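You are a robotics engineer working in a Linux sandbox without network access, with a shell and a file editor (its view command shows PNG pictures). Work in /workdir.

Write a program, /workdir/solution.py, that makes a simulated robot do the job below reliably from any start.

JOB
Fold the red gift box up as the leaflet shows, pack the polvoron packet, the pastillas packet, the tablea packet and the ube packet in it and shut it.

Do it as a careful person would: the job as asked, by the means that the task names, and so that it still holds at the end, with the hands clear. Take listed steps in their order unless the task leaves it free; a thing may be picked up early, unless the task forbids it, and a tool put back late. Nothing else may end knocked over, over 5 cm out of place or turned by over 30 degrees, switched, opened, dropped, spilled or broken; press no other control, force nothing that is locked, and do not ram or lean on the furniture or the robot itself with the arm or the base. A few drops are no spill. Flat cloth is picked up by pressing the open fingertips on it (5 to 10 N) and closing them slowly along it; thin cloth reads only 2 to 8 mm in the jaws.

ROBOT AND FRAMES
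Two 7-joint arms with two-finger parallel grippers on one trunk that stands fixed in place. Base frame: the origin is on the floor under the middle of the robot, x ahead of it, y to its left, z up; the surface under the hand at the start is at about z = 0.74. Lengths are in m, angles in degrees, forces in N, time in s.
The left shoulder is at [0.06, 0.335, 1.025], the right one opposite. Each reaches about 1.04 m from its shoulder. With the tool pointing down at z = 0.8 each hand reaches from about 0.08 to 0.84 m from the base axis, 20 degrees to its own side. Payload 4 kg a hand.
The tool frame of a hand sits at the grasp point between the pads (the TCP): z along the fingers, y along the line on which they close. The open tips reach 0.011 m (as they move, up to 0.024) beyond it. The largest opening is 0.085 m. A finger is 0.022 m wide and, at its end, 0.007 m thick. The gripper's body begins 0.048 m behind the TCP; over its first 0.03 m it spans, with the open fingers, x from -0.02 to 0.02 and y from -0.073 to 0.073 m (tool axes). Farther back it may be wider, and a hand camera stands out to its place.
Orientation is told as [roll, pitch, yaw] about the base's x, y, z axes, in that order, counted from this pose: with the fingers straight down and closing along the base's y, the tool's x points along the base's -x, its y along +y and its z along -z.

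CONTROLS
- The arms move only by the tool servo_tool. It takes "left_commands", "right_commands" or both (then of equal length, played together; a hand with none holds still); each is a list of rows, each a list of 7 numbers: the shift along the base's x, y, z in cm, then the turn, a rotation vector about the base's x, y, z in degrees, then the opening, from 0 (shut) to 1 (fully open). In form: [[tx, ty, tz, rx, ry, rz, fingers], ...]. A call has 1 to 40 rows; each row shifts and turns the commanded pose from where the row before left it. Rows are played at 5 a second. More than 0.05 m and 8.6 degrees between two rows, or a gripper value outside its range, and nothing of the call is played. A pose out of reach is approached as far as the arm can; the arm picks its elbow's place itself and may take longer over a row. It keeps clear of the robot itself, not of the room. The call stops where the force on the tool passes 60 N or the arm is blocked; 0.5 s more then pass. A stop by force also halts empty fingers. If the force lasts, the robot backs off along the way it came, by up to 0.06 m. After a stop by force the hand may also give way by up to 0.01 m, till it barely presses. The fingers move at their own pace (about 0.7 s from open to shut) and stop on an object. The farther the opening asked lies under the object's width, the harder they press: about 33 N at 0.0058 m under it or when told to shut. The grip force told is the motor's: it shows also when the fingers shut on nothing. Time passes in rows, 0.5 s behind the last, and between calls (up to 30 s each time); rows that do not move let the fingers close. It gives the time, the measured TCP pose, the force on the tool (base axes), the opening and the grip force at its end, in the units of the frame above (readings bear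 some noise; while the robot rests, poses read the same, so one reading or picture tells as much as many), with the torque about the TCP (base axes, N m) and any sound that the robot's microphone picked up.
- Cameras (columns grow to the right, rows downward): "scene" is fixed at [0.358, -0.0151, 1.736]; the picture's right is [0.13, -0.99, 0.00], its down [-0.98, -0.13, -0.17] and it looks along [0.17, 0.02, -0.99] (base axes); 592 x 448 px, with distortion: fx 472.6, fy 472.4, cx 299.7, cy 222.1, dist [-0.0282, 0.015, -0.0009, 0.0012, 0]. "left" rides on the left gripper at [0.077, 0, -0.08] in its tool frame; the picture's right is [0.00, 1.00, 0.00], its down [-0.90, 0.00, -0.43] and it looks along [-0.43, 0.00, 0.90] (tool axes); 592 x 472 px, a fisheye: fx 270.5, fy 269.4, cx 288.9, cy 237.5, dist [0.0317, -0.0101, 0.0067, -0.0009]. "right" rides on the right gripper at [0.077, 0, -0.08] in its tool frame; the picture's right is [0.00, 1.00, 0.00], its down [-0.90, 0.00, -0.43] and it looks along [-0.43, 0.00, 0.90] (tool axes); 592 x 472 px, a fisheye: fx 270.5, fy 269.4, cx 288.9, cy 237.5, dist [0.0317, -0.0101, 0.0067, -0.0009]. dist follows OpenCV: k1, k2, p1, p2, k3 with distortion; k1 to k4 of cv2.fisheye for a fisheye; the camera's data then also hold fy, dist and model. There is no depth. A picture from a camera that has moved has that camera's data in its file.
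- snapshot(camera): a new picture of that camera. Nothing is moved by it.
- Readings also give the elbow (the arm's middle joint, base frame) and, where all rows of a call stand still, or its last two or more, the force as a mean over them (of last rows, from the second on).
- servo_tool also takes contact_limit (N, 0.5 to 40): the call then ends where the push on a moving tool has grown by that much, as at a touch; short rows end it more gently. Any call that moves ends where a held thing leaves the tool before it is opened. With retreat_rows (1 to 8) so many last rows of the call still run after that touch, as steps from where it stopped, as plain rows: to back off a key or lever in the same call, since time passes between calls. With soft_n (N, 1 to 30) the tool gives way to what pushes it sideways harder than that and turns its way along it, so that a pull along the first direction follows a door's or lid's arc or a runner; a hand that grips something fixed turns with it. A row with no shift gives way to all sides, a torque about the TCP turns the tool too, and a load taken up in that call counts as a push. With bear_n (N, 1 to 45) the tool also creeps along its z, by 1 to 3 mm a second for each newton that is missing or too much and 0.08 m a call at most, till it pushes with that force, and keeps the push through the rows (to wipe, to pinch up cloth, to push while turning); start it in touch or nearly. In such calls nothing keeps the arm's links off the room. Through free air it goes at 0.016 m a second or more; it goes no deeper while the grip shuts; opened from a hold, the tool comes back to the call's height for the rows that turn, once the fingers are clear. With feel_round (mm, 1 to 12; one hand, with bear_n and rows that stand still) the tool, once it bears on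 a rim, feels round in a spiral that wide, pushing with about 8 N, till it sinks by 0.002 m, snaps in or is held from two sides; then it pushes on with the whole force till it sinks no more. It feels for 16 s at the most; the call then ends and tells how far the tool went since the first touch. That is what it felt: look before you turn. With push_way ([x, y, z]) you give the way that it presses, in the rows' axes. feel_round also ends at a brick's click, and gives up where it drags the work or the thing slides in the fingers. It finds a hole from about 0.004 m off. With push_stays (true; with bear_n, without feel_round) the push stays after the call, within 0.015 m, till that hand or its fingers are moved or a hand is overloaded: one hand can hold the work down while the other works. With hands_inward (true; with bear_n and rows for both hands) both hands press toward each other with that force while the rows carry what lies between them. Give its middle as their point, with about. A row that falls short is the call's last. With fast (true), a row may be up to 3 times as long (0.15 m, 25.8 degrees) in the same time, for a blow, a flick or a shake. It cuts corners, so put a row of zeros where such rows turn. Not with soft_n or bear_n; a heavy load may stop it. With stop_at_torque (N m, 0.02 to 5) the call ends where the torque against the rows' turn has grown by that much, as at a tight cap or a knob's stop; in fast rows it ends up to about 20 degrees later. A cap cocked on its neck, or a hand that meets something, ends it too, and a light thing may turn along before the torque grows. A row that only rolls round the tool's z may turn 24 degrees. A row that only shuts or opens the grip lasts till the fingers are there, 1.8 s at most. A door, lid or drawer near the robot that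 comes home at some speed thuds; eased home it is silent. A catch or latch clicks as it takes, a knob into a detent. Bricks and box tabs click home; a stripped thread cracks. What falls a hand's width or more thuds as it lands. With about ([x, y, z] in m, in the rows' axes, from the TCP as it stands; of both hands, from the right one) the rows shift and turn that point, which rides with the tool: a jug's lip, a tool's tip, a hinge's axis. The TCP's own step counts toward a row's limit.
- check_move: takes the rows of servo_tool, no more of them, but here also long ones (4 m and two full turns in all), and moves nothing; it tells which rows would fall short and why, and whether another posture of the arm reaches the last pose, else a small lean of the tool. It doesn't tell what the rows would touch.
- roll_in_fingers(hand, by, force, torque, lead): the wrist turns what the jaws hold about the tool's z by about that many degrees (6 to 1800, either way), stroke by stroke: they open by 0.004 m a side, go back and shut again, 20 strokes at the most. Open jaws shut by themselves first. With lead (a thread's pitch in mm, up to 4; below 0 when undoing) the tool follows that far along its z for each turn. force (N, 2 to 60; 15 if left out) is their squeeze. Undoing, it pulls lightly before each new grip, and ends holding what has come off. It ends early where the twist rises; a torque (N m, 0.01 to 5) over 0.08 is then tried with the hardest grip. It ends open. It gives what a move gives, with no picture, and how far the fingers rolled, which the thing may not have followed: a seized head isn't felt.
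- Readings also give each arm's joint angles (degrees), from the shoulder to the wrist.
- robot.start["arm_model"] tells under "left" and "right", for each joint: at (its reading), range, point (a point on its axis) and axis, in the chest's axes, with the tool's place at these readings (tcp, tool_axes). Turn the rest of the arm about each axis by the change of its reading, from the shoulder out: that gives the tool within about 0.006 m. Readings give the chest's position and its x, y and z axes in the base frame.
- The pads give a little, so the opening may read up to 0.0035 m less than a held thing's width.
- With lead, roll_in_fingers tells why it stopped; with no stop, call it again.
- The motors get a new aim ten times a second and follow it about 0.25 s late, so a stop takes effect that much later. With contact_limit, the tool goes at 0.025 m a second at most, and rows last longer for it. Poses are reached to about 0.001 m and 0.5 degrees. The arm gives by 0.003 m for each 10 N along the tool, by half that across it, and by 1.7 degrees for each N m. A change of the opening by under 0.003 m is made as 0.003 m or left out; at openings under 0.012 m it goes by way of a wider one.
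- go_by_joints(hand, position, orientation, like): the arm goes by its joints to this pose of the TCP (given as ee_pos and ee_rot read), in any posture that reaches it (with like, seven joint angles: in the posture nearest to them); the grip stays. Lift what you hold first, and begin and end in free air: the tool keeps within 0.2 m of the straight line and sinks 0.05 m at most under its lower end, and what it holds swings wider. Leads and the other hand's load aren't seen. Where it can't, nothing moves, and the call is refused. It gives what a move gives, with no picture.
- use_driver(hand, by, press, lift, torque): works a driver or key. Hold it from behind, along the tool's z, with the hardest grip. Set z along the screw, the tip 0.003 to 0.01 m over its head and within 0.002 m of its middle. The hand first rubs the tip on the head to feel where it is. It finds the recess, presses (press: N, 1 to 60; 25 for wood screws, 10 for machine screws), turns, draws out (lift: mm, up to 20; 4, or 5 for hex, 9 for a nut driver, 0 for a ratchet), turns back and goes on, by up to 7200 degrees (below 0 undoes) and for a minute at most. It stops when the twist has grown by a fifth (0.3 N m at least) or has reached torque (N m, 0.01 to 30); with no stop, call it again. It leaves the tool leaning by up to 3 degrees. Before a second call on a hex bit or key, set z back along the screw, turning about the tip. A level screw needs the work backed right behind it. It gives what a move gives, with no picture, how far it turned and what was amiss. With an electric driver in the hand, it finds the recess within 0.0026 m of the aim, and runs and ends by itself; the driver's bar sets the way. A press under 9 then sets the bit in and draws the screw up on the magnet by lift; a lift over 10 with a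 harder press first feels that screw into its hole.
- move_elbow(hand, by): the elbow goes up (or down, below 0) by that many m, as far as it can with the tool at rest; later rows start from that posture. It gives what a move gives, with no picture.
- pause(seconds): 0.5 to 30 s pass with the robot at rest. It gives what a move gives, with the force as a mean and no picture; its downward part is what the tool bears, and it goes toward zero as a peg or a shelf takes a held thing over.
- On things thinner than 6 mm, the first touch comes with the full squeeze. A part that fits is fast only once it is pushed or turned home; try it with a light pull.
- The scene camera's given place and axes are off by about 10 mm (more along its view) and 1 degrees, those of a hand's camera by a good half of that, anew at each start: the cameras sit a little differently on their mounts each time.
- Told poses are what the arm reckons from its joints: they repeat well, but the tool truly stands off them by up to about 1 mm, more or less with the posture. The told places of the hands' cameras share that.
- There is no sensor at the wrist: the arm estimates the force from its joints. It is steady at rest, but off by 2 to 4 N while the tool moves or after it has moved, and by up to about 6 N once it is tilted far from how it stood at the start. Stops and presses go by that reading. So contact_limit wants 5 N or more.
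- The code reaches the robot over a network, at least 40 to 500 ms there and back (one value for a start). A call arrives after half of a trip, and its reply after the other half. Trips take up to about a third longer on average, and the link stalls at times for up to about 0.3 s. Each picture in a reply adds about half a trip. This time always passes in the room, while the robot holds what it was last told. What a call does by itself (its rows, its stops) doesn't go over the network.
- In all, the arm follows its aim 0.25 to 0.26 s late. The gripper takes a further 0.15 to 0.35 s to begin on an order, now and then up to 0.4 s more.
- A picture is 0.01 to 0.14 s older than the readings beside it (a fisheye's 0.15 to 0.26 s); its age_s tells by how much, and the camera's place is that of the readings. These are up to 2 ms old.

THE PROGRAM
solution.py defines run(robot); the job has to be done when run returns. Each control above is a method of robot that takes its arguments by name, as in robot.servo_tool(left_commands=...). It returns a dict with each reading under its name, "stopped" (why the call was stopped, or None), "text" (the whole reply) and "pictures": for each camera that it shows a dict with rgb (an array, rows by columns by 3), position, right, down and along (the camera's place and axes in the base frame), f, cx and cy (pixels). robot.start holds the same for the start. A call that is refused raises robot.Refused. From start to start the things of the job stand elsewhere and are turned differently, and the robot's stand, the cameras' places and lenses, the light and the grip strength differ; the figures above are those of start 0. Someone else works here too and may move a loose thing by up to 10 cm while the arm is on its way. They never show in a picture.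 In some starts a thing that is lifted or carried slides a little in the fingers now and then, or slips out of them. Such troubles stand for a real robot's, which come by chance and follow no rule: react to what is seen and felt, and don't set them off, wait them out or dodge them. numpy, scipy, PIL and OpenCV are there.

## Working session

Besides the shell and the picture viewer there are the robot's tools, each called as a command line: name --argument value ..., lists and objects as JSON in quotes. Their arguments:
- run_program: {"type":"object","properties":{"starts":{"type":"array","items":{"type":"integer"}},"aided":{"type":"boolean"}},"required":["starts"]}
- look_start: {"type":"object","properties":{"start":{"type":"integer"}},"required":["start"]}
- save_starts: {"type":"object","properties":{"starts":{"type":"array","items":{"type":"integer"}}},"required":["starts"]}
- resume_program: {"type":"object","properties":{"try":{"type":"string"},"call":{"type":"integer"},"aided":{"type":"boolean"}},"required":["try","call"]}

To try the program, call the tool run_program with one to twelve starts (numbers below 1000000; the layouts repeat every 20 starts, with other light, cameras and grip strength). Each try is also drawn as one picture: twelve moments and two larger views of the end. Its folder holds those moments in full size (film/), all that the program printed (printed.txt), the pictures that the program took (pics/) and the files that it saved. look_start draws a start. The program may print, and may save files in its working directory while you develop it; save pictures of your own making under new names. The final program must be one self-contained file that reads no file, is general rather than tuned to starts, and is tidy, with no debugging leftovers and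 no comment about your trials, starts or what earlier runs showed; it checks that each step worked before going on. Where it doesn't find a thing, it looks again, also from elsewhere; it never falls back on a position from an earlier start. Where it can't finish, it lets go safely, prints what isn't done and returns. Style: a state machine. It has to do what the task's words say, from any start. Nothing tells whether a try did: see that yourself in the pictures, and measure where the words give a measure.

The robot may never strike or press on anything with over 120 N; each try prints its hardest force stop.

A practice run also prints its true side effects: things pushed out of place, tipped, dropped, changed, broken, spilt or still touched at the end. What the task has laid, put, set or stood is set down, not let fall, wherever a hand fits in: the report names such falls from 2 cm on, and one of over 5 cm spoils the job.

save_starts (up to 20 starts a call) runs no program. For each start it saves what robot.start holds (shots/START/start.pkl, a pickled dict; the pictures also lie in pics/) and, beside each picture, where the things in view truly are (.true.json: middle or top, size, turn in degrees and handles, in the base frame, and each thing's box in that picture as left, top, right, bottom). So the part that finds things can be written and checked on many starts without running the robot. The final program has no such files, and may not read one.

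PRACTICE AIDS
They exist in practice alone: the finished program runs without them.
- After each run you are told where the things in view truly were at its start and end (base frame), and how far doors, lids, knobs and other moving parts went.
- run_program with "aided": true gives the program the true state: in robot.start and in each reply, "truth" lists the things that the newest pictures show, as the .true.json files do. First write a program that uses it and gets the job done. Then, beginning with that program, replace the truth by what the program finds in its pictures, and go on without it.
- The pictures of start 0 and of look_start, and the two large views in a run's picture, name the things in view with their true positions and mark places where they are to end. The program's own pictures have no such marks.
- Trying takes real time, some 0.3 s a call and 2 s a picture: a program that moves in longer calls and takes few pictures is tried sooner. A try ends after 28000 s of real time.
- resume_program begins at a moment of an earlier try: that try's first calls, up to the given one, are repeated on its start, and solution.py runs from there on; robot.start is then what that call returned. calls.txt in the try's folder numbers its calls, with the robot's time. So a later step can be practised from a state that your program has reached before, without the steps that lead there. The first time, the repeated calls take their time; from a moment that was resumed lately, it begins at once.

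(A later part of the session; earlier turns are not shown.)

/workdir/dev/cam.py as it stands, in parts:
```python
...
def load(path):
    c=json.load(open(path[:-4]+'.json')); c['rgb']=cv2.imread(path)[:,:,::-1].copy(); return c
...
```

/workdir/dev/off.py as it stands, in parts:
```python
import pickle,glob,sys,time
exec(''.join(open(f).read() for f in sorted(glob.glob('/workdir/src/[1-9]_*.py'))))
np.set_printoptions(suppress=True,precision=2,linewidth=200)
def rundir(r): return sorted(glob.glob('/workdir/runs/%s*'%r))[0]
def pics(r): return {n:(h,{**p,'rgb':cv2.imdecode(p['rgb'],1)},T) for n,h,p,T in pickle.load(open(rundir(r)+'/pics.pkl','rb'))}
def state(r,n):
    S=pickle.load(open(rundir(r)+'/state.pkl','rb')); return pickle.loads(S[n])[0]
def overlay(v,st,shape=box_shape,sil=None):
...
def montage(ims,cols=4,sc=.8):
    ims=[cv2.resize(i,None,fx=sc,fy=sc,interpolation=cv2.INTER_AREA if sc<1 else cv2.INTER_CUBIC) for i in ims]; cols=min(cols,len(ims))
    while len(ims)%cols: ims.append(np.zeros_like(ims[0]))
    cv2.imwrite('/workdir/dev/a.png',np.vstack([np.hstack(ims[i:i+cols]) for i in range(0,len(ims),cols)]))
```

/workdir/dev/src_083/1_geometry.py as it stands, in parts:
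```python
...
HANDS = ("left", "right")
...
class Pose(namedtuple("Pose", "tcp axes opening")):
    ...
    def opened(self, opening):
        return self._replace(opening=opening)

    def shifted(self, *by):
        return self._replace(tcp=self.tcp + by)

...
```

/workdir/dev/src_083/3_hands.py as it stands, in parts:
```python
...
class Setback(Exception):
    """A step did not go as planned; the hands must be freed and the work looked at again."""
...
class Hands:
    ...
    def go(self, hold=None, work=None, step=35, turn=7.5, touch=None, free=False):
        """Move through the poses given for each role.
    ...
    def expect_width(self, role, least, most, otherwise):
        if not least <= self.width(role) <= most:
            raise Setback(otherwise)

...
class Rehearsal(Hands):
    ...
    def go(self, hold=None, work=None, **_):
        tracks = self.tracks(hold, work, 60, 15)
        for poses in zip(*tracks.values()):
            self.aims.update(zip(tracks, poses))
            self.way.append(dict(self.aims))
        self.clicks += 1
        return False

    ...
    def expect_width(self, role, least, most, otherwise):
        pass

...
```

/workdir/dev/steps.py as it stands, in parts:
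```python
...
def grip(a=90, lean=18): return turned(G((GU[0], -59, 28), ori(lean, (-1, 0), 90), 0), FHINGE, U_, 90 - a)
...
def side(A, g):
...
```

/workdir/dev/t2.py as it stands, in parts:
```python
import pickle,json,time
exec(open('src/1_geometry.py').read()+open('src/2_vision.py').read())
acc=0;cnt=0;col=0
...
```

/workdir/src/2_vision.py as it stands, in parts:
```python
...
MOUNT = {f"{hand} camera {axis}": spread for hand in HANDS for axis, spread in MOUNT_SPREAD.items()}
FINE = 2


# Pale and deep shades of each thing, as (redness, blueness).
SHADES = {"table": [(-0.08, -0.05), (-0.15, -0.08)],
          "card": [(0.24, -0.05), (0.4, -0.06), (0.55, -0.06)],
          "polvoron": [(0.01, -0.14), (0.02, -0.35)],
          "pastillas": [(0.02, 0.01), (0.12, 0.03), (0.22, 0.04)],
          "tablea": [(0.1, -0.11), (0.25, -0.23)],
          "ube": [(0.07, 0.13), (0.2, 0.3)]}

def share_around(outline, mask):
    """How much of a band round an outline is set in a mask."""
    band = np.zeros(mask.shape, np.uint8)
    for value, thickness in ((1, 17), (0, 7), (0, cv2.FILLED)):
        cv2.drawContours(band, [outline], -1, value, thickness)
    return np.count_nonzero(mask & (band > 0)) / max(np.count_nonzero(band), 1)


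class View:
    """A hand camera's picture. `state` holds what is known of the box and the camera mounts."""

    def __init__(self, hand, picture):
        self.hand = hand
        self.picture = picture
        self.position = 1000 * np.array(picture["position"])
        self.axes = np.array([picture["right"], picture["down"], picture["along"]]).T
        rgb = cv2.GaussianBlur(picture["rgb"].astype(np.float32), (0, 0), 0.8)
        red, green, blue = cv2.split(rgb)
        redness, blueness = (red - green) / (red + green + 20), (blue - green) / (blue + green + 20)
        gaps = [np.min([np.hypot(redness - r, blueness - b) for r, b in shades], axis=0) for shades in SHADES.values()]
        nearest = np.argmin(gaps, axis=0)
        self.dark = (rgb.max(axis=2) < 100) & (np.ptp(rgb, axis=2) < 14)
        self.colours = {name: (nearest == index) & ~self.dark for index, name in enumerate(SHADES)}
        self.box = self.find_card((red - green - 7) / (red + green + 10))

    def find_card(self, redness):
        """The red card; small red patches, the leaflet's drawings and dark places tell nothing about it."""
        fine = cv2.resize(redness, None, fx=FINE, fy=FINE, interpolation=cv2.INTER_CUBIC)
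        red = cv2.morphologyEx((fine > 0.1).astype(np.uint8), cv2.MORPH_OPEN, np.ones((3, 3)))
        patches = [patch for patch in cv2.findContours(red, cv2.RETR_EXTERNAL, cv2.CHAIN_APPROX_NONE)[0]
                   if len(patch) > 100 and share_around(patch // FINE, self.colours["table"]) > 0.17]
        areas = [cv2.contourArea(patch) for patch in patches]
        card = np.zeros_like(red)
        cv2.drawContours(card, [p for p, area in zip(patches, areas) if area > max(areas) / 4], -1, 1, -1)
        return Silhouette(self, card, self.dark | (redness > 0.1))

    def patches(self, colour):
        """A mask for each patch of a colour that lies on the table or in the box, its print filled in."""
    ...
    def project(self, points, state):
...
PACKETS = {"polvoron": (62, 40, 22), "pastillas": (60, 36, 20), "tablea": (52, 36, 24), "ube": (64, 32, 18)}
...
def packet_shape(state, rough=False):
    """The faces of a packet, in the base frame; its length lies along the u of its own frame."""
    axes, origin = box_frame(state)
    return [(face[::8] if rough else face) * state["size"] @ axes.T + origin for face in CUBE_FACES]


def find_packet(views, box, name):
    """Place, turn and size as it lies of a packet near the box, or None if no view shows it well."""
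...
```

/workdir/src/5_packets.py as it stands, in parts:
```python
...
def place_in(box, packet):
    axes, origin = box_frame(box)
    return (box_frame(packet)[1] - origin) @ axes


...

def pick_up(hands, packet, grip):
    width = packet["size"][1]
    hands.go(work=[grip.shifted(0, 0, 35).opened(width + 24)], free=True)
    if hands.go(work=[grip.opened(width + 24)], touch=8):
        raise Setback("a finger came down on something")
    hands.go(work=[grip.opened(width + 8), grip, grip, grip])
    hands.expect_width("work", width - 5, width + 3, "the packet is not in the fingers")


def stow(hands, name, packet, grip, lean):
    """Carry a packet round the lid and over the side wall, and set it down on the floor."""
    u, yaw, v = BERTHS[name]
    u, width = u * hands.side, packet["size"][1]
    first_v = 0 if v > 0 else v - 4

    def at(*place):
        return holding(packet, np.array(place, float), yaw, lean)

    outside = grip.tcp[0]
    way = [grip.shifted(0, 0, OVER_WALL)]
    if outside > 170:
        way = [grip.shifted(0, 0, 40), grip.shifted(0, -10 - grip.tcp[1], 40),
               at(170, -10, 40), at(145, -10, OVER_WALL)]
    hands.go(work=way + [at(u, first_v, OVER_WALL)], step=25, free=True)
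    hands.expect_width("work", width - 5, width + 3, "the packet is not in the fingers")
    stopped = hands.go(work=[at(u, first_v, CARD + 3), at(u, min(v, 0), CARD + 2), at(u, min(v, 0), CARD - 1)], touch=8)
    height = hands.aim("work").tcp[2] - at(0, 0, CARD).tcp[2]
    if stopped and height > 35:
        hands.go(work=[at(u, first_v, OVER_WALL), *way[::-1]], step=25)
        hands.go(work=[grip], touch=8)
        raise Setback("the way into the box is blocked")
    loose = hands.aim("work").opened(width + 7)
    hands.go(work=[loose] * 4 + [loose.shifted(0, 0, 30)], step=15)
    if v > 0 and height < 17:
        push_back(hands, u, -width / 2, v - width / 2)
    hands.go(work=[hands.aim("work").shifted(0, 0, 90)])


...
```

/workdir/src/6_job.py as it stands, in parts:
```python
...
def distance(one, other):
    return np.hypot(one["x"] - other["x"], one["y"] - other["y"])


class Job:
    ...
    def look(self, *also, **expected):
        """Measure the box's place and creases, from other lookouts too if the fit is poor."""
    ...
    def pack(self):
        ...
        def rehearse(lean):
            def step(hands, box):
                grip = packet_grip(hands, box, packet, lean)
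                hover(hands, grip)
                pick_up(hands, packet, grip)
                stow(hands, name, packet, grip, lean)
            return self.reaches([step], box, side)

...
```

```bash
cd /workdir; cat > dev/t9.py <<'E'
exec(open('/workdir/dev/off.py').read())
def rb(p):
    rgb=cv2.GaussianBlur(p['rgb'].astype(np.float32),(0,0),.8); r,g,b=cv2.split(rgb); return (r-g)/(r+g+20),(b-g)/(b+g+20),rgb
for d in sorted(glob.glob('/workdir/runs/078_*')+glob.glob('/workdir/runs/083_*')):
  r=d.split('/')[-1]; P=pics(r); o=r
  for hand in HANDS:
    card=[];tab=[]
    for n,(h,p,T) in P.items():
        if h!=hand or n<150: continue
        R,B,rgb=rb(p)
        m=(R>.2); m=cv2.erode(m.astype(np.uint8),np.ones((15,15)))>0
        if m.sum()>3000: card.append((np.median(R[m]),np.median(B[m])))
        m=(R<-.04)&(rgb.max(axis=2)>70); tab.append((np.median(R[m]),np.median(B[m])))
    o+='  | card %.2f %.3f table %.3f %.3f sd %.3f %.3f'%(*np.median(card,axis=0),*np.median(tab,axis=0),*np.std(tab,axis=0))
  print(o)
E
python3 dev/t9.py
```

```text
078_start40  | card 0.39 -0.049 table -0.121 -0.065 sd 0.001 0.001  | card 0.37 -0.029 table -0.149 -0.044 sd 0.007 0.003
078_start41  | card 0.41 -0.062 table -0.118 -0.073 sd 0.008 0.004  | card 0.40 -0.045 table -0.130 -0.056 sd 0.010 0.005
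078_start42  | card 0.37 -0.052 table -0.134 -0.060 sd 0.002 0.002  | card 0.39 -0.051 table -0.118 -0.056 sd 0.010 0.006
078_start43  | card 0.39 -0.051 table -0.123 -0.057 sd 0.004 0.002  | card 0.39 -0.051 table -0.131 -0.058 sd 0.010 0.006
078_start44  | card 0.38 -0.048 table -0.132 -0.057 sd 0.003 0.002  | card 0.43 -0.074 table -0.091 -0.085 sd 0.007 0.005
078_start45  | card 0.42 -0.078 table -0.112 -0.090 sd 0.003 0.001  | card 0.43 -0.074 table -0.122 -0.092 sd 0.007 0.005
078_start46  | card 0.40 -0.056 table -0.115 -0.063 sd 0.003 0.002  | card 0.42 -0.052 table -0.120 -0.065 sd 0.006 0.004
078_start47  | card 0.40 -0.063 table -0.095 -0.069 sd 0.004 0.002  | card 0.42 -0.055 table -0.112 -0.065 sd 0.007 0.005
078_start48  | card 0.39 -0.015 table -0.139 -0.025 sd 0.005 0.002  | card 0.39 -0.010 table -0.147 -0.015 sd 0.016 0.007
078_start49  | card 0.39 -0.052 table -0.103 -0.059 sd 0.005 0.003  | card 0.39 -0.062 table -0.126 -0.077 sd 0.008 0.005
078_start50  | card 0.40 -0.053 table -0.112 -0.061 sd 0.003 0.002  | card 0.39 -0.039 table -0.130 -0.048 sd 0.009 0.005
078_start51  | card 0.41 -0.074 table -0.099 -0.081 sd 0.003 0.002  | card 0.42 -0.094 table -0.100 -0.105 sd 0.007 0.005
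083_start52  | card 0.40 -0.070 table -0.108 -0.078 sd 0.003 0.001  | card 0.41 -0.071 table -0.110 -0.080 sd 0.010 0.006
083_start53  | card 0.40 -0.086 table -0.109 -0.094 sd 0.003 0.003  | card 0.45 -0.068 table -0.092 -0.085 sd 0.007 0.005
083_start54  | card 0.38 -0.047 table -0.125 -0.054 sd 0.004 0.003  | card 0.41 -0.061 table -0.121 -0.072 sd 0.006 0.004
083_start55  | card 0.40 -0.012 table -0.134 -0.024 sd 0.005 0.001  | card 0.39 -0.028 table -0.129 -0.040 sd 0.009 0.004
083_start56  | card 0.43 -0.070 table -0.107 -0.085 sd 0.004 0.002  | card 0.45 -0.065 table -0.103 -0.081 sd 0.009 0.006
083_start57  | card 0.44 -0.077 table -0.101 -0.090 sd 0.004 0.002  | card 0.47 -0.080 table -0.083 -0.096 sd 0.011 0.007
083_start58  | card 0.43 -0.056 table -0.125 -0.069 sd 0.005 0.003  | card 0.42 -0.061 table -0.110 -0.069 sd 0.009 0.005
083_start59  | card 0.39 -0.028 table -0.121 -0.038 sd 0.003 0.001  | card 0.42 -0.027 table -0.121 -0.039 sd 0.009 0.005
083_start60  | card 0.40 -0.051 table -0.111 -0.061 sd 0.003 0.002  | card 0.42 -0.056 table -0.102 -0.067 sd 0.008 0.005
083_start61  | card 0.41 -0.028 table -0.139 -0.040 sd 0.004 0.002  | card 0.40 -0.017 table -0.160 -0.029 sd 0.011 0.005
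083_start62  | card 0.41 -0.101 table -0.093 -0.106 sd 0.002 0.003  | card 0.37 -0.059 table -0.145 -0.063 sd 0.011 0.008
083_start63  | card 0.40 -0.032 table -0.142 -0.043 sd 0.004 0.002  | card 0.42 -0.025 table -0.139 -0.038 sd 0.011 0.005
```

```bash
cd /workdir; python3 - <<'E'
p='src/2_vision.py'; s=open(p).read()
s=s.replace('''FINE = 2


# Pale and deep shades of each thing, as (redness, blueness).
''','''FINE = 2

# Pale and deep shades of each thing, as (redness, blueness), once the camera's cast is taken out.
''')
s=s.replace('''"tablea": [(0.1, -0.11), (0.25, -0.23)],''','''"tablea": [(0.1, -0.11), (0.18, -0.115), (0.25, -0.21)],''')
s=s.replace('''        redness, blueness = (red - green) / (red + green + 20), (blue - green) / (blue + green + 20)
''','''        redness, blueness = without_cast((red - green) / (red + green + 20), (blue - green) / (blue + green + 20))
''')
s=s.replace('''def share_around(''','''def without_cast(redness, blueness):
    """Shift a picture's colours so that the green table has its usual shade."""
    table = redness < -0.06
    if table.mean() < 0.03:
        return redness, blueness
    usual = np.mean(SHADES["table"], axis=0)
    return (image - np.median(image[table]) + shade for image, shade in zip((redness, blueness), usual))


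def share_around(''',1)
open(p,'w').write(s)
E
cat > dev/t10.py <<'E'
import sys
SRC=sys.argv[1]
exec(open('/workdir/dev/off.py').read().replace("/workdir/src/","/workdir/%s/"%SRC))
out={}
for d in sorted(glob.glob('/workdir/runs/078_*')+glob.glob('/workdir/runs/083_*')+glob.glob('/workdir/runs/085_*')):
    r=d.split('/')[-1]; P=pics(r); S=pickle.load(open(d+'/state.pkl','rb')); keys=sorted(S)
    for n,(h,p,T) in P.items():
        k=[x for x in keys if x<=n]
        if not k: continue
        st=pickle.loads(S[k[-1]])[0]
        if st['state']!='pack': continue
        v=View(h,p)
        for name in PACKETS:
            t=T.get(name+' packet'); f=find_packet([v],st['box'],name)
            if not t: continue
            c=np.array(t['centre'])*1000
            inbox=distance({'x':c[0],'y':c[1]},st['box'])<80
            out[r,n,name]=(inbox,np.linalg.norm(c-v.position),f and (f['x']-c[0],f['y']-c[1],(f['yaw']-t['yaw'])%180-90,f['size']==PACKETS[name]))
pickle.dump(out,open('/workdir/dev/find_%s.pkl'%SRC.split('/')[-1],'wb'))
E
time (OMP_NUM_THREADS=1 python3 dev/t10.py src & OMP_NUM_THREADS=1 python3 dev/t10.py dev/src_083; wait)
cat > dev/t11.py <<'E'
import pickle,numpy as np
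for w in ('src_083','src'):
    o=pickle.load(open('/workdir/dev/find_%s.pkl'%w,'rb')); print(w)
    for name in ('polvoron','pastillas','tablea','ube'):
        for inbox in (False,True):
            a=[(k,v) for k,v in o.items() if k[2]==name and v[0]==inbox]; f=[(k,v) for k,v in a if v[2]]
            e=np.array([np.hypot(*v[2][:2]) for k,v in f]); near=np.array([v[1]<230 for k,v in f]); y=np.array([abs(v[2][2]) for k,v in f])
            print(' ',name,'in' if inbox else 'out',len(a),'found',len(f),'err med %.1f >25: %d'%(np.median(e),(e>25).sum()),'side',sum(not v[2][3] for k,v in f),('near %d max %.1f yaw %.0f'%(near.sum(),e[near].max(),y[near].max())) if near.any() else '', [(k[0][4:],k[1],round(x)) for (k,v),x in zip(f,e) if x>25][:6])
    print([(k[1],v[2] and np.round(v[2],1)) for k,v in o.items() if k[0].startswith('085') and k[2]=='tablea' and k[1]>275 and v[2]])
E
python3 dev/t11.py
```

```text
src_083
  polvoron out 67 found 57 err med 1.8 >25: 0 side 0 near 28 max 3.2 yaw 4 []
  polvoron in 339 found 203 err med 12.3 >25: 3 side 0 near 2 max 3.1 yaw 1 [('start46', 236, 35), ('start58', 232, 27), ('start57', 283, 29)]
  pastillas out 186 found 115 err med 1.7 >25: 1 side 0 near 31 max 283.3 yaw 65 [('start52', 223, 283)]
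  pastillas in 220 found 135 err med 9.7 >25: 3 side 1  [('start48', 246, 608), ('start52', 249, 279), ('start57', 283, 31)]
  tablea out 278 found 150 err med 1.9 >25: 1 side 0 near 24 max 3.3 yaw 2 [('start62', 221, 579)]
  tablea in 128 found 43 err med 3.0 >25: 0 side 22  []
  ube out 383 found 211 err med 1.5 >25: 0 side 0 near 27 max 2.1 yaw 1 []
  ube in 23 found 23 err med 4.4 >25: 0 side 2  []
[]
src
  polvoron out 67 found 59 err med 1.6 >25: 0 side 0 near 28 max 3.5 yaw 4 []
  polvoron in 339 found 203 err med 12.1 >25: 3 side 0 near 2 max 2.5 yaw 2 [('start46', 236, 35), ('start58', 232, 38), ('start57', 283, 28)]
  pastillas out 186 found 127 err med 1.5 >25: 1 side 1 near 31 max 3.7 yaw 3 [('start47', 217, 433)]
  pastillas in 220 found 140 err med 10.0 >25: 9 side 1  [('start41', 240, 180), ('start46', 249, 120), ('start48', 246, 608), ('start52', 249, 202), ('start53', 256, 140), ('start54', 261, 127)]
  tablea out 278 found 149 err med 1.7 >25: 0 side 1 near 24 max 2.4 yaw 2 []
  tablea in 128 found 45 err med 2.0 >25: 0 side 32  []
  ube out 383 found 211 err med 1.5 >25: 0 side 0 near 27 max 1.9 yaw 2 []
  ube in 23 found 23 err med 4.7 >25: 0 side 0  []
[(286, array([-0.5, -1.2,  1.2,  0. ]))]
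real	2m18.585s
user	4m11.134s
sys	0m1.510s
```

```bash
cd /workdir; cat > dev/t9.py <<'E'
exec(open('/workdir/dev/off.py').read())
o=pickle.load(open('/workdir/dev/find_src.pkl','rb')); ims=[]
bad=[k for k,v in o.items() if v[2] and np.hypot(*v[2][:2])>60]+[('085_start57',277,'tablea'),('085_start57',280,'tablea')]
for r,n,name in bad:
    P=pics(r); S=pickle.load(open(rundir(r)+'/state.pkl','rb')); box=pickle.loads(S[max(x for x in S if x<=n)])[0]['box']
    h,p,T=P[n]; v=View(h,p); im=np.ascontiguousarray(p['rgb'][:,:,::-1]).copy()
    for pa in v.patches(name):
        for c in cv2.findContours(pa.astype(np.uint8),cv2.RETR_LIST,cv2.CHAIN_APPROX_NONE)[0]: im[c[:,0,1],c[:,0,0]]=(255,0,0)
    f=find_packet([v],box,name)
    if f:
        for q in np.round(v.project(np.vstack(packet_shape(f)),f)).astype(int)[::3]: im[min(q[1],471),min(q[0],591)]=(0,255,255)
    print(r,n,name,f and (place_in(box,f).round(),f['size']))
    ims.append(im[:330])
montage(ims,4,.7)
E
python3 dev/t9.py
```

```text
078_start41 240 pastillas (array([ 128., -120.,    0.]), (60, 36, 20))
078_start46 249 pastillas (array([ 58., -83.,   0.]), (60, 36, 20))
078_start47 217 pastillas (array([ 62., -81.,   0.]), (60, 20, 36))
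078_start48 246 pastillas (array([-572.,   28.,    0.]), (60, 36, 20))
083_start52 249 pastillas (array([ 115., -152.,    0.]), (60, 36, 20))
083_start53 256 pastillas (array([108., -83.,   0.]), (60, 36, 20))
083_start54 261 pastillas (array([102., -73.,   0.]), (60, 20, 36))
083_start61 266 pastillas (array([ 87., -88.,   0.]), (60, 36, 20))
085_start57 286 pastillas (array([-262.,  266.,    0.]), (60, 36, 20))
085_start57 277 tablea None
085_start57 280 tablea None
```

View /workdir/dev/a.png

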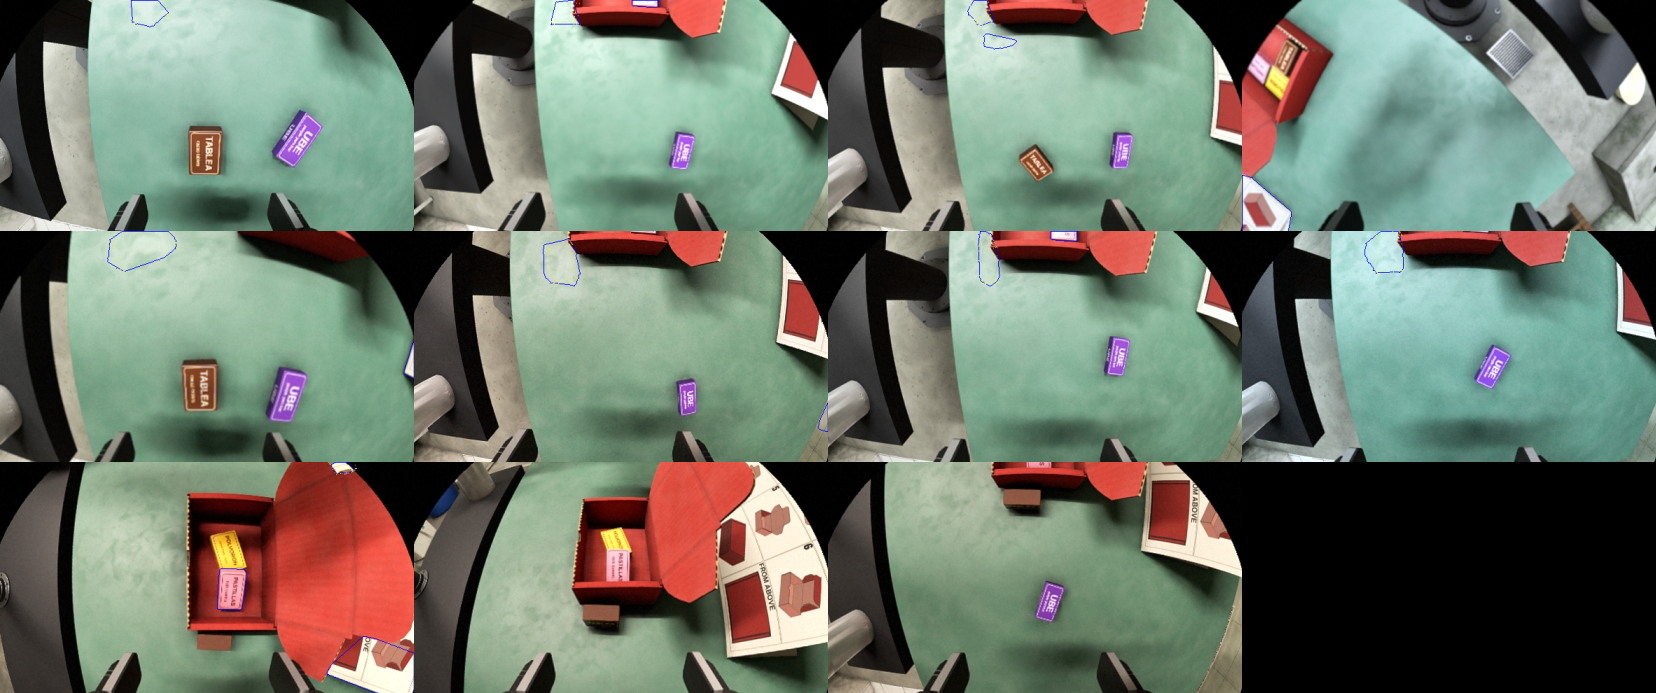

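```bash
cd /workdir; cat > dev/t9.py <<'E'
exec(open('/workdir/dev/off.py').read())
def rb(p):
    rgb=cv2.GaussianBlur(p['rgb'].astype(np.float32),(0,0),.8); r,g,b=cv2.split(rgb); return (*without_cast((r-g)/(r+g+20),(b-g)/(b+g+20)),rgb)
o=pickle.load(open('/workdir/dev/find_src.pkl','rb')); cache={}
res={}
for (r,n,name),val in o.items():
    if not val[2]: continue
    if r not in cache: cache={r:(pics(r),pickle.load(open(rundir(r)+'/state.pkl','rb')))}
    P,S=cache[r]; box=pickle.loads(S[max(x for x in S if x<=n)])[0]['box']
    h,p,T=P[n]; v=View.__new__(View); v.hand=h; v.picture=p; v.position=1000*np.array(p['position']); v.axes=np.array([p['right'],p['down'],p['along']]).T
    t=T[name+' packet']; f={**box,'x':t['centre'][0]*1000+val[2][0],'y':t['centre'][1]*1000+val[2][1],'yaw':t['yaw']+90+val[2][2],'size':np.array(PACKETS[name])*(.85,.7,.9)}
    m=np.zeros((472,592),np.uint8); cv2.fillConvexPoly(m,cv2.convexHull(np.round(v.project(np.vstack(packet_shape(f)),f)).astype(np.int32)),1)
    R,B,rgb=rb(p); m=m>0
    res.setdefault((name,np.hypot(*val[2][:2])>60),[]).append((*np.percentile(R[m],[10,50,90]),np.median(B[m]),np.median(rgb[m].max(1))))
for k,a in res.items():
    print(k,len(a)); print(np.round(a,3) if k[1] else np.round(np.percentile(a,[0,5,50,95,100],axis=0),3))
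P=pics('085_start57')
np.set_printoptions(precision=2)
for n,(x,y) in ((277,(268,213)),(280,(278,49))):
    R,B,rgb=rb(P[n][1]); print(R[y-14:y+24:3,x]); print(B[y-14:y+24:3,x]); print(rgb[y-14:y+24:3,x].max(1).round())
E
sed -i 's/precision=2,linewidth/precision=3,linewidth/' dev/off.py; python3 dev/t9.py
```

```text
('polvoron', np.False_) 262
[[ -0.024  -0.011   0.01   -0.607   1.91 ]
 [ -0.012  -0.001   0.078  -0.55  193.641]
 [  0.009   0.033   0.116  -0.425 245.467]
 [  0.055   0.1     0.16   -0.256 254.167]
 [  0.118   0.134   0.366  -0.007 254.727]]
('tablea', np.False_) 194
[[  0.      0.013   0.189  -0.218  72.16 ]
 [  0.012   0.13    0.199  -0.2    98.417]
 [  0.094   0.199   0.288  -0.143 140.028]
 [  0.127   0.258   0.326  -0.108 174.52 ]
 [  0.19    0.282   0.348  -0.021 186.492]]
('ube', np.False_) 234
[[ -0.      0.006   0.187  -0.018  64.392]
 [  0.011   0.126   0.197   0.194 149.934]
 [  0.081   0.195   0.301   0.294 194.667]
 [  0.116   0.26    0.324   0.37  233.403]
 [  0.135   0.283   0.33    0.425 243.814]]
('pastillas', np.False_) 258
[[ -0.065   0.009   0.09   -0.028  31.303]
 [  0.005   0.037   0.119   0.014 187.966]
 [  0.056   0.102   0.189   0.039 238.929]
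 [  0.141   0.186   0.252   0.06  252.843]
 [  0.197   0.241   0.415   0.079 254.425]]
('pastillas', np.True_) 9
[[ -0.04   -0.02   -0.015  -0.022 238.909]
 [ -0.032  -0.026   0.101  -0.02  248.069]
 [ -0.034  -0.029   0.365  -0.018 225.101]
 [  0.01    0.014   0.016  -0.047 145.344]
 [ -0.041  -0.029  -0.02   -0.015 226.958]
 [ -0.042  -0.029  -0.023  -0.007 218.194]
 [ -0.037  -0.03    0.068  -0.015 217.194]
 [ -0.027  -0.015  -0.008  -0.026 237.063]
 [ -0.017  -0.007   0.051  -0.012 244.307]]
[0.08 0.19 0.17 0.18 0.19 0.19 0.19 0.19 0.19 0.21 0.11 0.11 0.06]
[ 0.08 -0.08 -0.07 -0.08 -0.07 -0.08 -0.08 -0.08 -0.09 -0.13 -0.19 -0.16 -0.11]
[  3.  15. 125. 140. 142. 140. 143. 142. 148.  84.  34.  22.  17.]
[ 0.01  0.19  0.18  0.2   0.21  0.21  0.21  0.21  0.2   0.2   0.09  0.02 -0.02]
[ 0.04 -0.08 -0.07 -0.08 -0.07 -0.07 -0.08 -0.08 -0.08 -0.18 -0.18 -0.04 -0.01]
[  1.  48. 138. 140. 141. 139. 143. 145. 137.  38.  21.   4.   2.]
```

```bash
cd /workdir; python3 - <<'E'
p='src/2_vision.py'; s=open(p).read()
a=s.index('SHADES = {'); b=s.index('def without_cast')
s=s[:a]+'''SHADES = {"table": [(-0.07, -0.05), (-0.165, -0.08)],
          "paper": [(0, -0.025)],
          "card": [(0.29, -0.055), (0.4, -0.06), (0.55, -0.06)],
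          "polvoron": [(0.01, -0.16), (0.02, -0.35)],
          "pastillas": [(0.04, 0.025), (0.12, 0.035), (0.22, 0.04)],
          "tablea": [(0.1, -0.11), (0.19, -0.09), (0.25, -0.21)],
          "ube": [(0.07, 0.13), (0.2, 0.3)]}


'''+s[b:]
open(p,'w').write(s)
E
cat > dev/t12.py <<'E'
exec(open('/workdir/dev/off.py').read())
old={}; exec(''.join(open(f).read() for f in sorted(glob.glob('/workdir/dev/src_083/[1-9]_*.py'))),old)
c=0
for d in sorted(glob.glob('/workdir/runs/078_*')+glob.glob('/workdir/runs/083_*')):
    r=d.split('/')[-1]
    for n,(h,p,T) in pics(r).items():
        if n>215 and n%3: continue
        a,b=View(h,p).box.inside,old['View'](h,p).box.inside; c+=1
        if (a^b).sum()>50: print(r,n,a.sum(),b.sum())
print(c)
E
time (OMP_NUM_THREADS=1 python3 dev/t10.py src & OMP_NUM_THREADS=1 python3 dev/t12.py; wait); python3 dev/t11.py | tail -10
```

```text
078_start41 206 3162 2665
078_start42 203 704 981
078_start49 282 5793 13603
083_start53 147 46615 2932
083_start59 207 2703 3099
083_start60 209 3698 2891
083_start61 219 1457 1866
083_start62 354 17964 22751
1039
src
  polvoron out 67 found 58 err med 1.6 >25: 0 side 0 near 28 max 3.4 yaw 4 []
  polvoron in 339 found 203 err med 12.0 >25: 3 side 0 near 2 max 2.6 yaw 2 [('start46', 236, 34), ('start58', 232, 27), ('start57', 283, 27)]
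  pastillas out 186 found 125 err med 1.5 >25: 0 side 0 near 31 max 3.8 yaw 2 []
  pastillas in 220 found 134 err med 9.8 >25: 1 side 0  [('start57', 283, 30)]
  tablea out 278 found 149 err med 1.5 >25: 0 side 1 near 24 max 2.8 yaw 2 []
  tablea in 128 found 46 err med 1.8 >25: 0 side 37  []
  ube out 383 found 210 err med 1.5 >25: 0 side 0 near 27 max 1.9 yaw 2 []
  ube in 23 found 23 err med 4.6 >25: 0 side 0  []
[(286, array([-0.6, -1.5,  1.6,  0. ]))]
real	3m25.363s
user	5m26.101s
sys	0m3.511s
```

```bash
cd /workdir; cat > dev/t9.py <<'E'
exec(open('/workdir/dev/off.py').read())
old={}; exec(''.join(open(f).read() for f in sorted(glob.glob('/workdir/dev/src_083/[1-9]_*.py'))),old)
ims=[]
def draw(im,m,c):
    for k in cv2.findContours(m.astype(np.uint8),cv2.RETR_LIST,cv2.CHAIN_APPROX_NONE)[0]: im[k[:,0,1],k[:,0,0]]=c
for r,n in (('078_start49',282),('083_start53',147),('083_start62',354),('083_start60',209)):
    h,p,T=pics(r)[n]; im=np.ascontiguousarray(p['rgb'][:,:,::-1]).copy()
    draw(im,old['View'](h,p).box.inside,(255,0,0)); draw(im,View(h,p).box.inside,(255,255,0)); ims.append(im)
P=pics('085_start57'); box=state('085_start57',277)['box']
for n in (277,280):
    h,p,T=P[n]; v=View(h,p); im=np.ascontiguousarray(p['rgb'][:,:,::-1]).copy(); draw(im,v.colours['tablea'],(255,255,0))
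    for pa in v.patches('tablea'): draw(im,pa,(255,0,0))
    ims.append(cv2.resize(im[100:336,120:416] if n==277 else im[0:236,120:416],None,fx=2,fy=2,interpolation=cv2.INTER_NEAREST))
montage(ims,3,.9)
E
python3 dev/t9.py
```

```text
(no output)
```

View /workdir/dev/a.png

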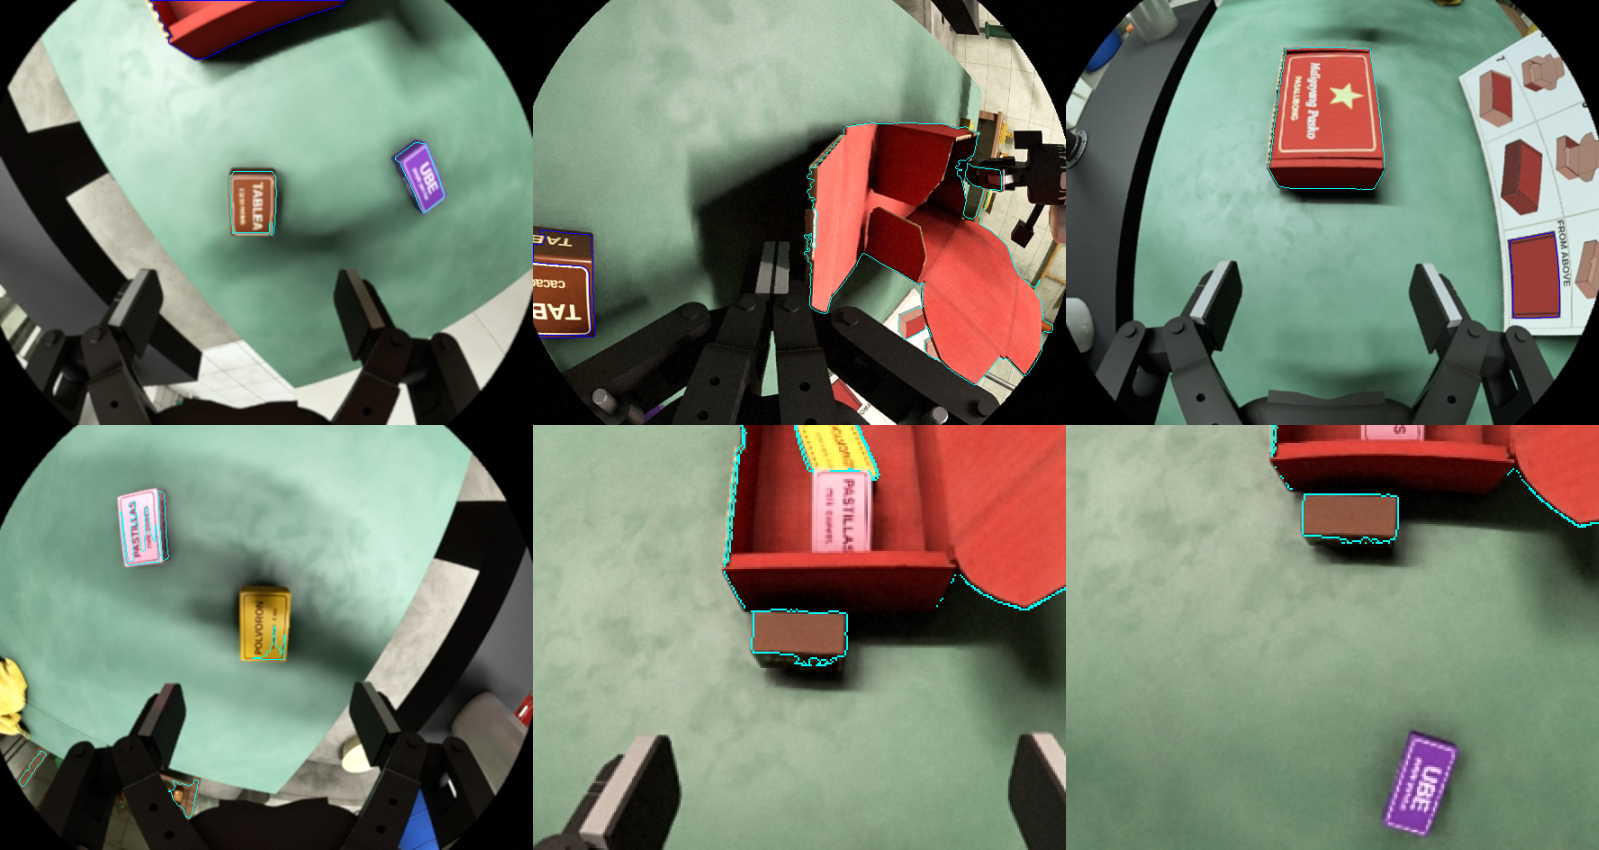

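```bash
cd /workdir; python3 - <<'E'
p='src/2_vision.py'; s=open(p).read()
a=s.index('def share_around'); b=s.index('class View')
s=s[:a]+s[b:]
s=s.replace('''    def find_card(self''','''    def share_around(self, outline, mask):
        """How much of a band round an outline is set in a mask; deep shadow counts little."""
        band = np.zeros(mask.shape, np.uint8)
        for value, thickness in ((1, 17), (0, 7), (0, cv2.FILLED)):
            cv2.drawContours(band, [outline], -1, value, thickness)
        weights = band * np.where(self.dark, 0.2, 1)
        return weights[mask].sum() / max(weights.sum(), 1)

    def find_card(self''')
s=s.replace('and share_around(','and self.share_around(')
open(p,'w').write(s)
E
time (OMP_NUM_THREADS=1 python3 dev/t10.py src & OMP_NUM_THREADS=1 python3 dev/t12.py; wait); python3 dev/t11.py | tail -10
```

```text
078_start41 206 3162 2665
078_start43 199 2676 2408
078_start48 145 180501 40685
078_start49 282 5793 13603
083_start52 249 10258 5736
083_start53 147 46615 2932
083_start57 187 39802 4661
083_start57 300 7723 5623
083_start60 209 5057 2891
083_start61 219 1457 1866
083_start62 354 17964 22751
1039
src
  polvoron out 67 found 60 err med 1.5 >25: 0 side 0 near 30 max 3.4 yaw 4 []
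  polvoron in 339 found 214 err med 12.1 >25: 14 side 6 near 2 max 2.6 yaw 2 [('start42', 220, 595), ('start46', 236, 34), ('start53', 226, 556), ('start57', 239, 565), ('start57', 266, 566), ('start57', 278, 567)]
  pastillas out 186 found 138 err med 1.6 >25: 4 side 0 near 35 max 3.8 yaw 2 [('start45', 221, 785), ('start46', 215, 714), ('start53', 222, 704), ('start57', 211, 799)]
  pastillas in 220 found 141 err med 9.9 >25: 7 side 2  [('start45', 255, 415), ('start46', 249, 411), ('start53', 256, 428), ('start57', 314, 360), ('start61', 266, 471), ('start57', 280, 416)]
  tablea out 278 found 174 err med 1.7 >25: 5 side 5 near 24 max 2.8 yaw 2 [('start47', 216, 782), ('start48', 197, 695), ('start59', 207, 935), ('start60', 268, 587), ('start62', 242, 942)]
  tablea in 128 found 49 err med 1.9 >25: 3 side 39  [('start47', 250, 451), ('start53', 255, 457), ('start54', 260, 440)]
  ube out 383 found 226 err med 1.6 >25: 0 side 0 near 27 max 1.9 yaw 2 []
  ube in 23 found 23 err med 4.6 >25: 0 side 0  []
[(277, array([ -0.9,   8.7, -10.1,   1. ])), (280, array([-0.7,  5.2, -9.1,  1. ])), (283, array([-1. ,  1.4, -0.9,  0. ])), (286, array([-0.6, -1.5,  1.6,  0. ])), (289, array([-3.2,  4. , -7.5,  1. ]))]
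real	3m25.631s
user	5m34.739s
sys	0m3.332s
```

```bash
cd /workdir; cat > dev/t9.py <<'E'
exec(open('/workdir/dev/off.py').read())
old={}; exec(''.join(open(f).read() for f in sorted(glob.glob('/workdir/dev/src_083/[1-9]_*.py'))),old)
def draw(im,m,c):
    for k in cv2.findContours(m.astype(np.uint8),cv2.RETR_LIST,cv2.CHAIN_APPROX_NONE)[0]: cv2.polylines(im,[k],True,c,2)
o=pickle.load(open('/workdir/dev/find_src.pkl','rb')); ims=[]
for r,n in (('078_start48',145),('083_start57',187)):
    h,p,T=pics(r)[n]; im=np.ascontiguousarray(p['rgb'][:,:,::-1]).copy()
    draw(im,old['View'](h,p).box.inside,(255,0,0)); draw(im,View(h,p).box.inside,(255,255,0)); ims.append(im)
bad=[k for k,v in o.items() if v[2] and np.hypot(*v[2][:2])>60][::3][:10]
for r,n,name in bad:
    P=pics(r); S=pickle.load(open(rundir(r)+'/state.pkl','rb')); box=pickle.loads(S[max(x for x in S if x<=n)])[0]['box']
    h,p,T=P[n]; v=View(h,p); im=np.ascontiguousarray(p['rgb'][:,:,::-1]).copy()
    f=find_packet([v],box,name)
    cv2.circle(im,tuple(np.round(v.project(np.vstack(packet_shape(f)),f).mean(0)).astype(int)),30,(0,255,255),2)
    print(r,n,name,f and (round(f['x']),round(f['y']),f['size']))
    ims.append(im)
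montage(ims,4,.62)
E
python3 dev/t9.py
```

```text
078_start42 220 polvoron (358, 565, (62, 40, 22))
078_start46 215 pastillas (644, -487, (60, 36, 20))
078_start47 250 tablea (655, 437, (52, 36, 24))
083_start53 226 polvoron (757, 528, (62, 40, 22))
083_start54 260 tablea (654, 431, (52, 24, 36))
083_start57 266 polvoron (782, 544, (62, 22, 40))
083_start59 207 tablea (518, 506, (52, 36, 24))
083_start61 266 pastillas (677, -484, (60, 36, 20))
085_start57 229 polvoron (786, 546, (62, 22, 40))
085_start57 279 polvoron (782, 543, (62, 22, 40))
```

View /workdir/dev/a.png

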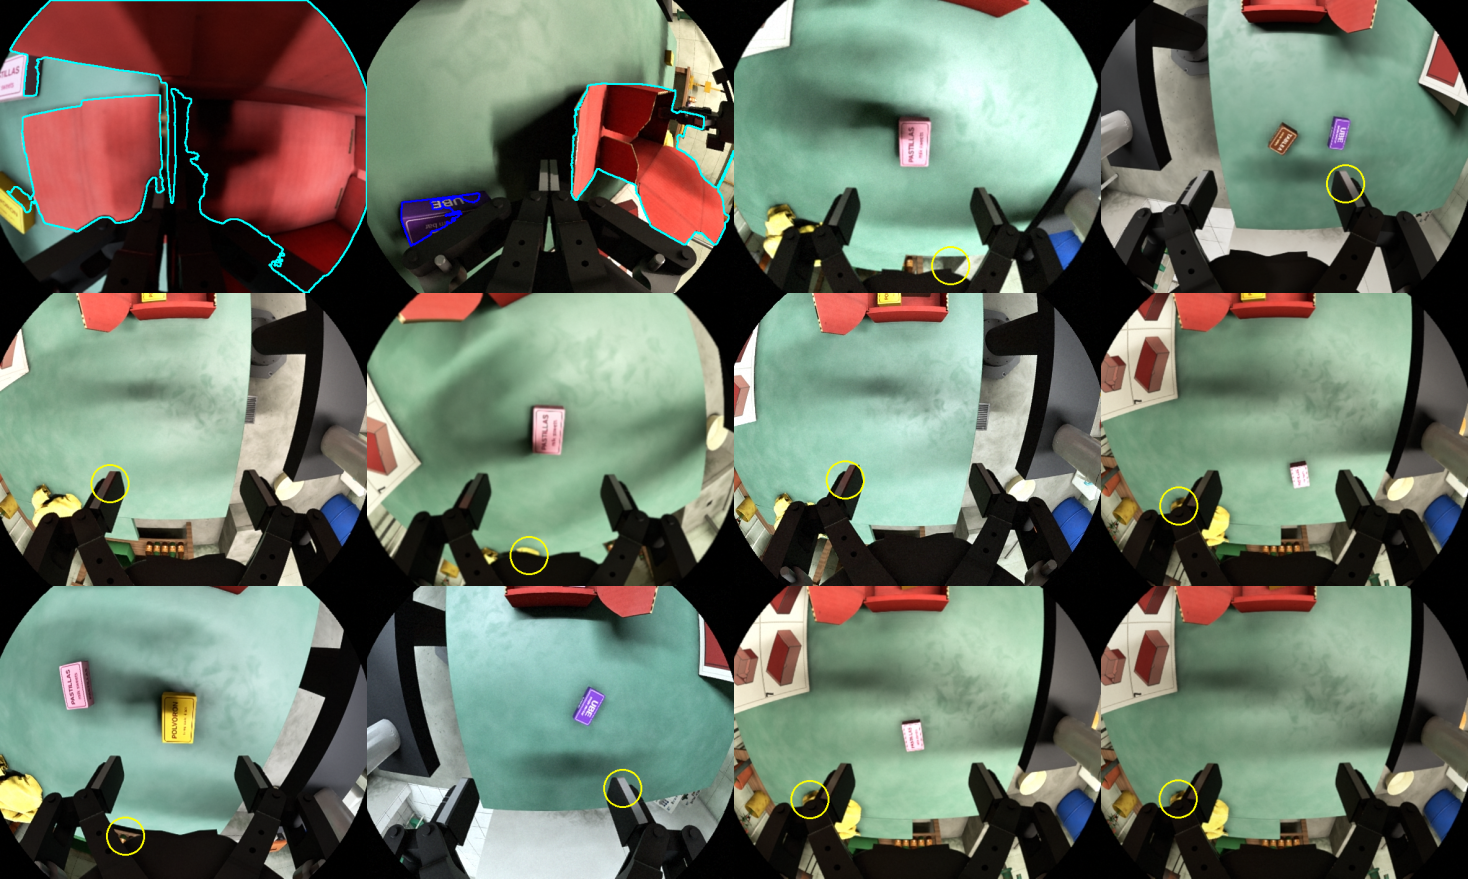

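```bash
cd /workdir; python3 - <<'E'
p='src/2_vision.py'; s=open(p).read()
s=s.replace('''        """How much of a band round an outline is set in a mask; deep shadow counts little."""
''','''        """How much of a band round an outline is set in a mask.

        Dark places above the middle of the picture, where no fingers are, are shadow and count little.
        """
''')
s=s.replace('''        weights = band * np.where(self.dark, 0.2, 1)
''','''        above_fingers = np.arange(len(band))[:, None] < self.picture["cy"] + 15
        weights = band * np.where(self.dark & above_fingers, 0.2, 1)
''')
open(p,'w').write(s)
E
time (OMP_NUM_THREADS=1 python3 dev/t10.py src & OMP_NUM_THREADS=1 python3 dev/t12.py; wait); python3 dev/t11.py | tail -10
```

```text
078_start41 206 3162 2665
078_start42 203 704 981
078_start48 145 180501 40685
078_start49 282 5793 13603
083_start52 249 10258 5736
083_start53 147 46615 2932
083_start57 187 39802 4661
083_start57 300 7723 5623
083_start59 207 2703 3099
083_start60 209 5057 2891
083_start61 219 1457 1866
083_start62 354 17964 22751
1039
src
  polvoron out 67 found 60 err med 1.5 >25: 0 side 0 near 30 max 3.4 yaw 4 []
  polvoron in 339 found 203 err med 12.0 >25: 3 side 0 near 2 max 2.6 yaw 2 [('start46', 236, 34), ('start58', 232, 27), ('start57', 283, 27)]
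  pastillas out 186 found 129 err med 1.5 >25: 0 side 0 near 35 max 3.8 yaw 2 []
  pastillas in 220 found 135 err med 9.8 >25: 1 side 0  [('start57', 283, 30)]
  tablea out 278 found 153 err med 1.6 >25: 0 side 2 near 24 max 2.8 yaw 2 []
  tablea in 128 found 46 err med 1.8 >25: 0 side 37  []
  ube out 383 found 210 err med 1.5 >25: 0 side 0 near 27 max 1.9 yaw 2 []
  ube in 23 found 23 err med 4.6 >25: 0 side 0  []
[(277, array([ -0.9,   8.7, -10.1,   1. ])), (280, array([-0.7,  5.2, -9.1,  1. ])), (283, array([-1. ,  1.4, -0.9,  0. ])), (286, array([-0.6, -1.5,  1.6,  0. ])), (289, array([-3.2,  4. , -7.5,  1. ]))]
real	3m21.181s
user	5m18.656s
sys	0m3.190s
```

```bash
cd /workdir; python3 - <<'E'
p='src/5_packets.py'; s=open(p).read()
a=s.index('def pick_up'); b=s.index('def stow')
s=s[:a]+'''def pick_up(hands, packet, grip):
    """Pinch a packet, and return it with the size that is felt: it may be lying on its side."""
    length, *across = packet["size"]
    hands.go(work=[grip.shifted(0, 0, 35).opened(max(across) + 24)], free=True)
    if hands.go(work=[grip.opened(max(across) + 24)], touch=8):
        raise Setback("a finger came down on something")
    hands.go(work=[grip.opened(max(across) + 8), grip, grip, grip])
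    width, height = sorted(across, key=lambda size: abs(size - hands.width("work")))
    hands.expect_width("work", width - 5, width + 3, "the packet is not in the fingers")
    return {**packet, "size": (length, width, height)}


'''+s[b:]
open(p,'w').write(s)
p='src/6_job.py'; s=open(p).read()
s=s.replace('''                pick_up(hands, packet, grip)
                stow(hands, name, packet, grip, lean)
''','''                stow(hands, name, pick_up(hands, packet, grip), grip, lean)
''')
s=s.replace('''        pick_up(hands, packet, grip)
        stow(hands, name, packet, grip, lean)
        self.look()''','''        packet = pick_up(hands, packet, grip)
        stow(hands, name, packet, grip, lean)
        self.look()''')
open(p,'w').write(s)
E
python3 dev/mk.py 085_start57 277; sed -n 275,278p runs/085_start57/calls.txt
```

```text
275 542.5 s servo_tool
276 542.7 s snapshot
277 543.0 s snapshot
278 545.6 s servo_tool
```

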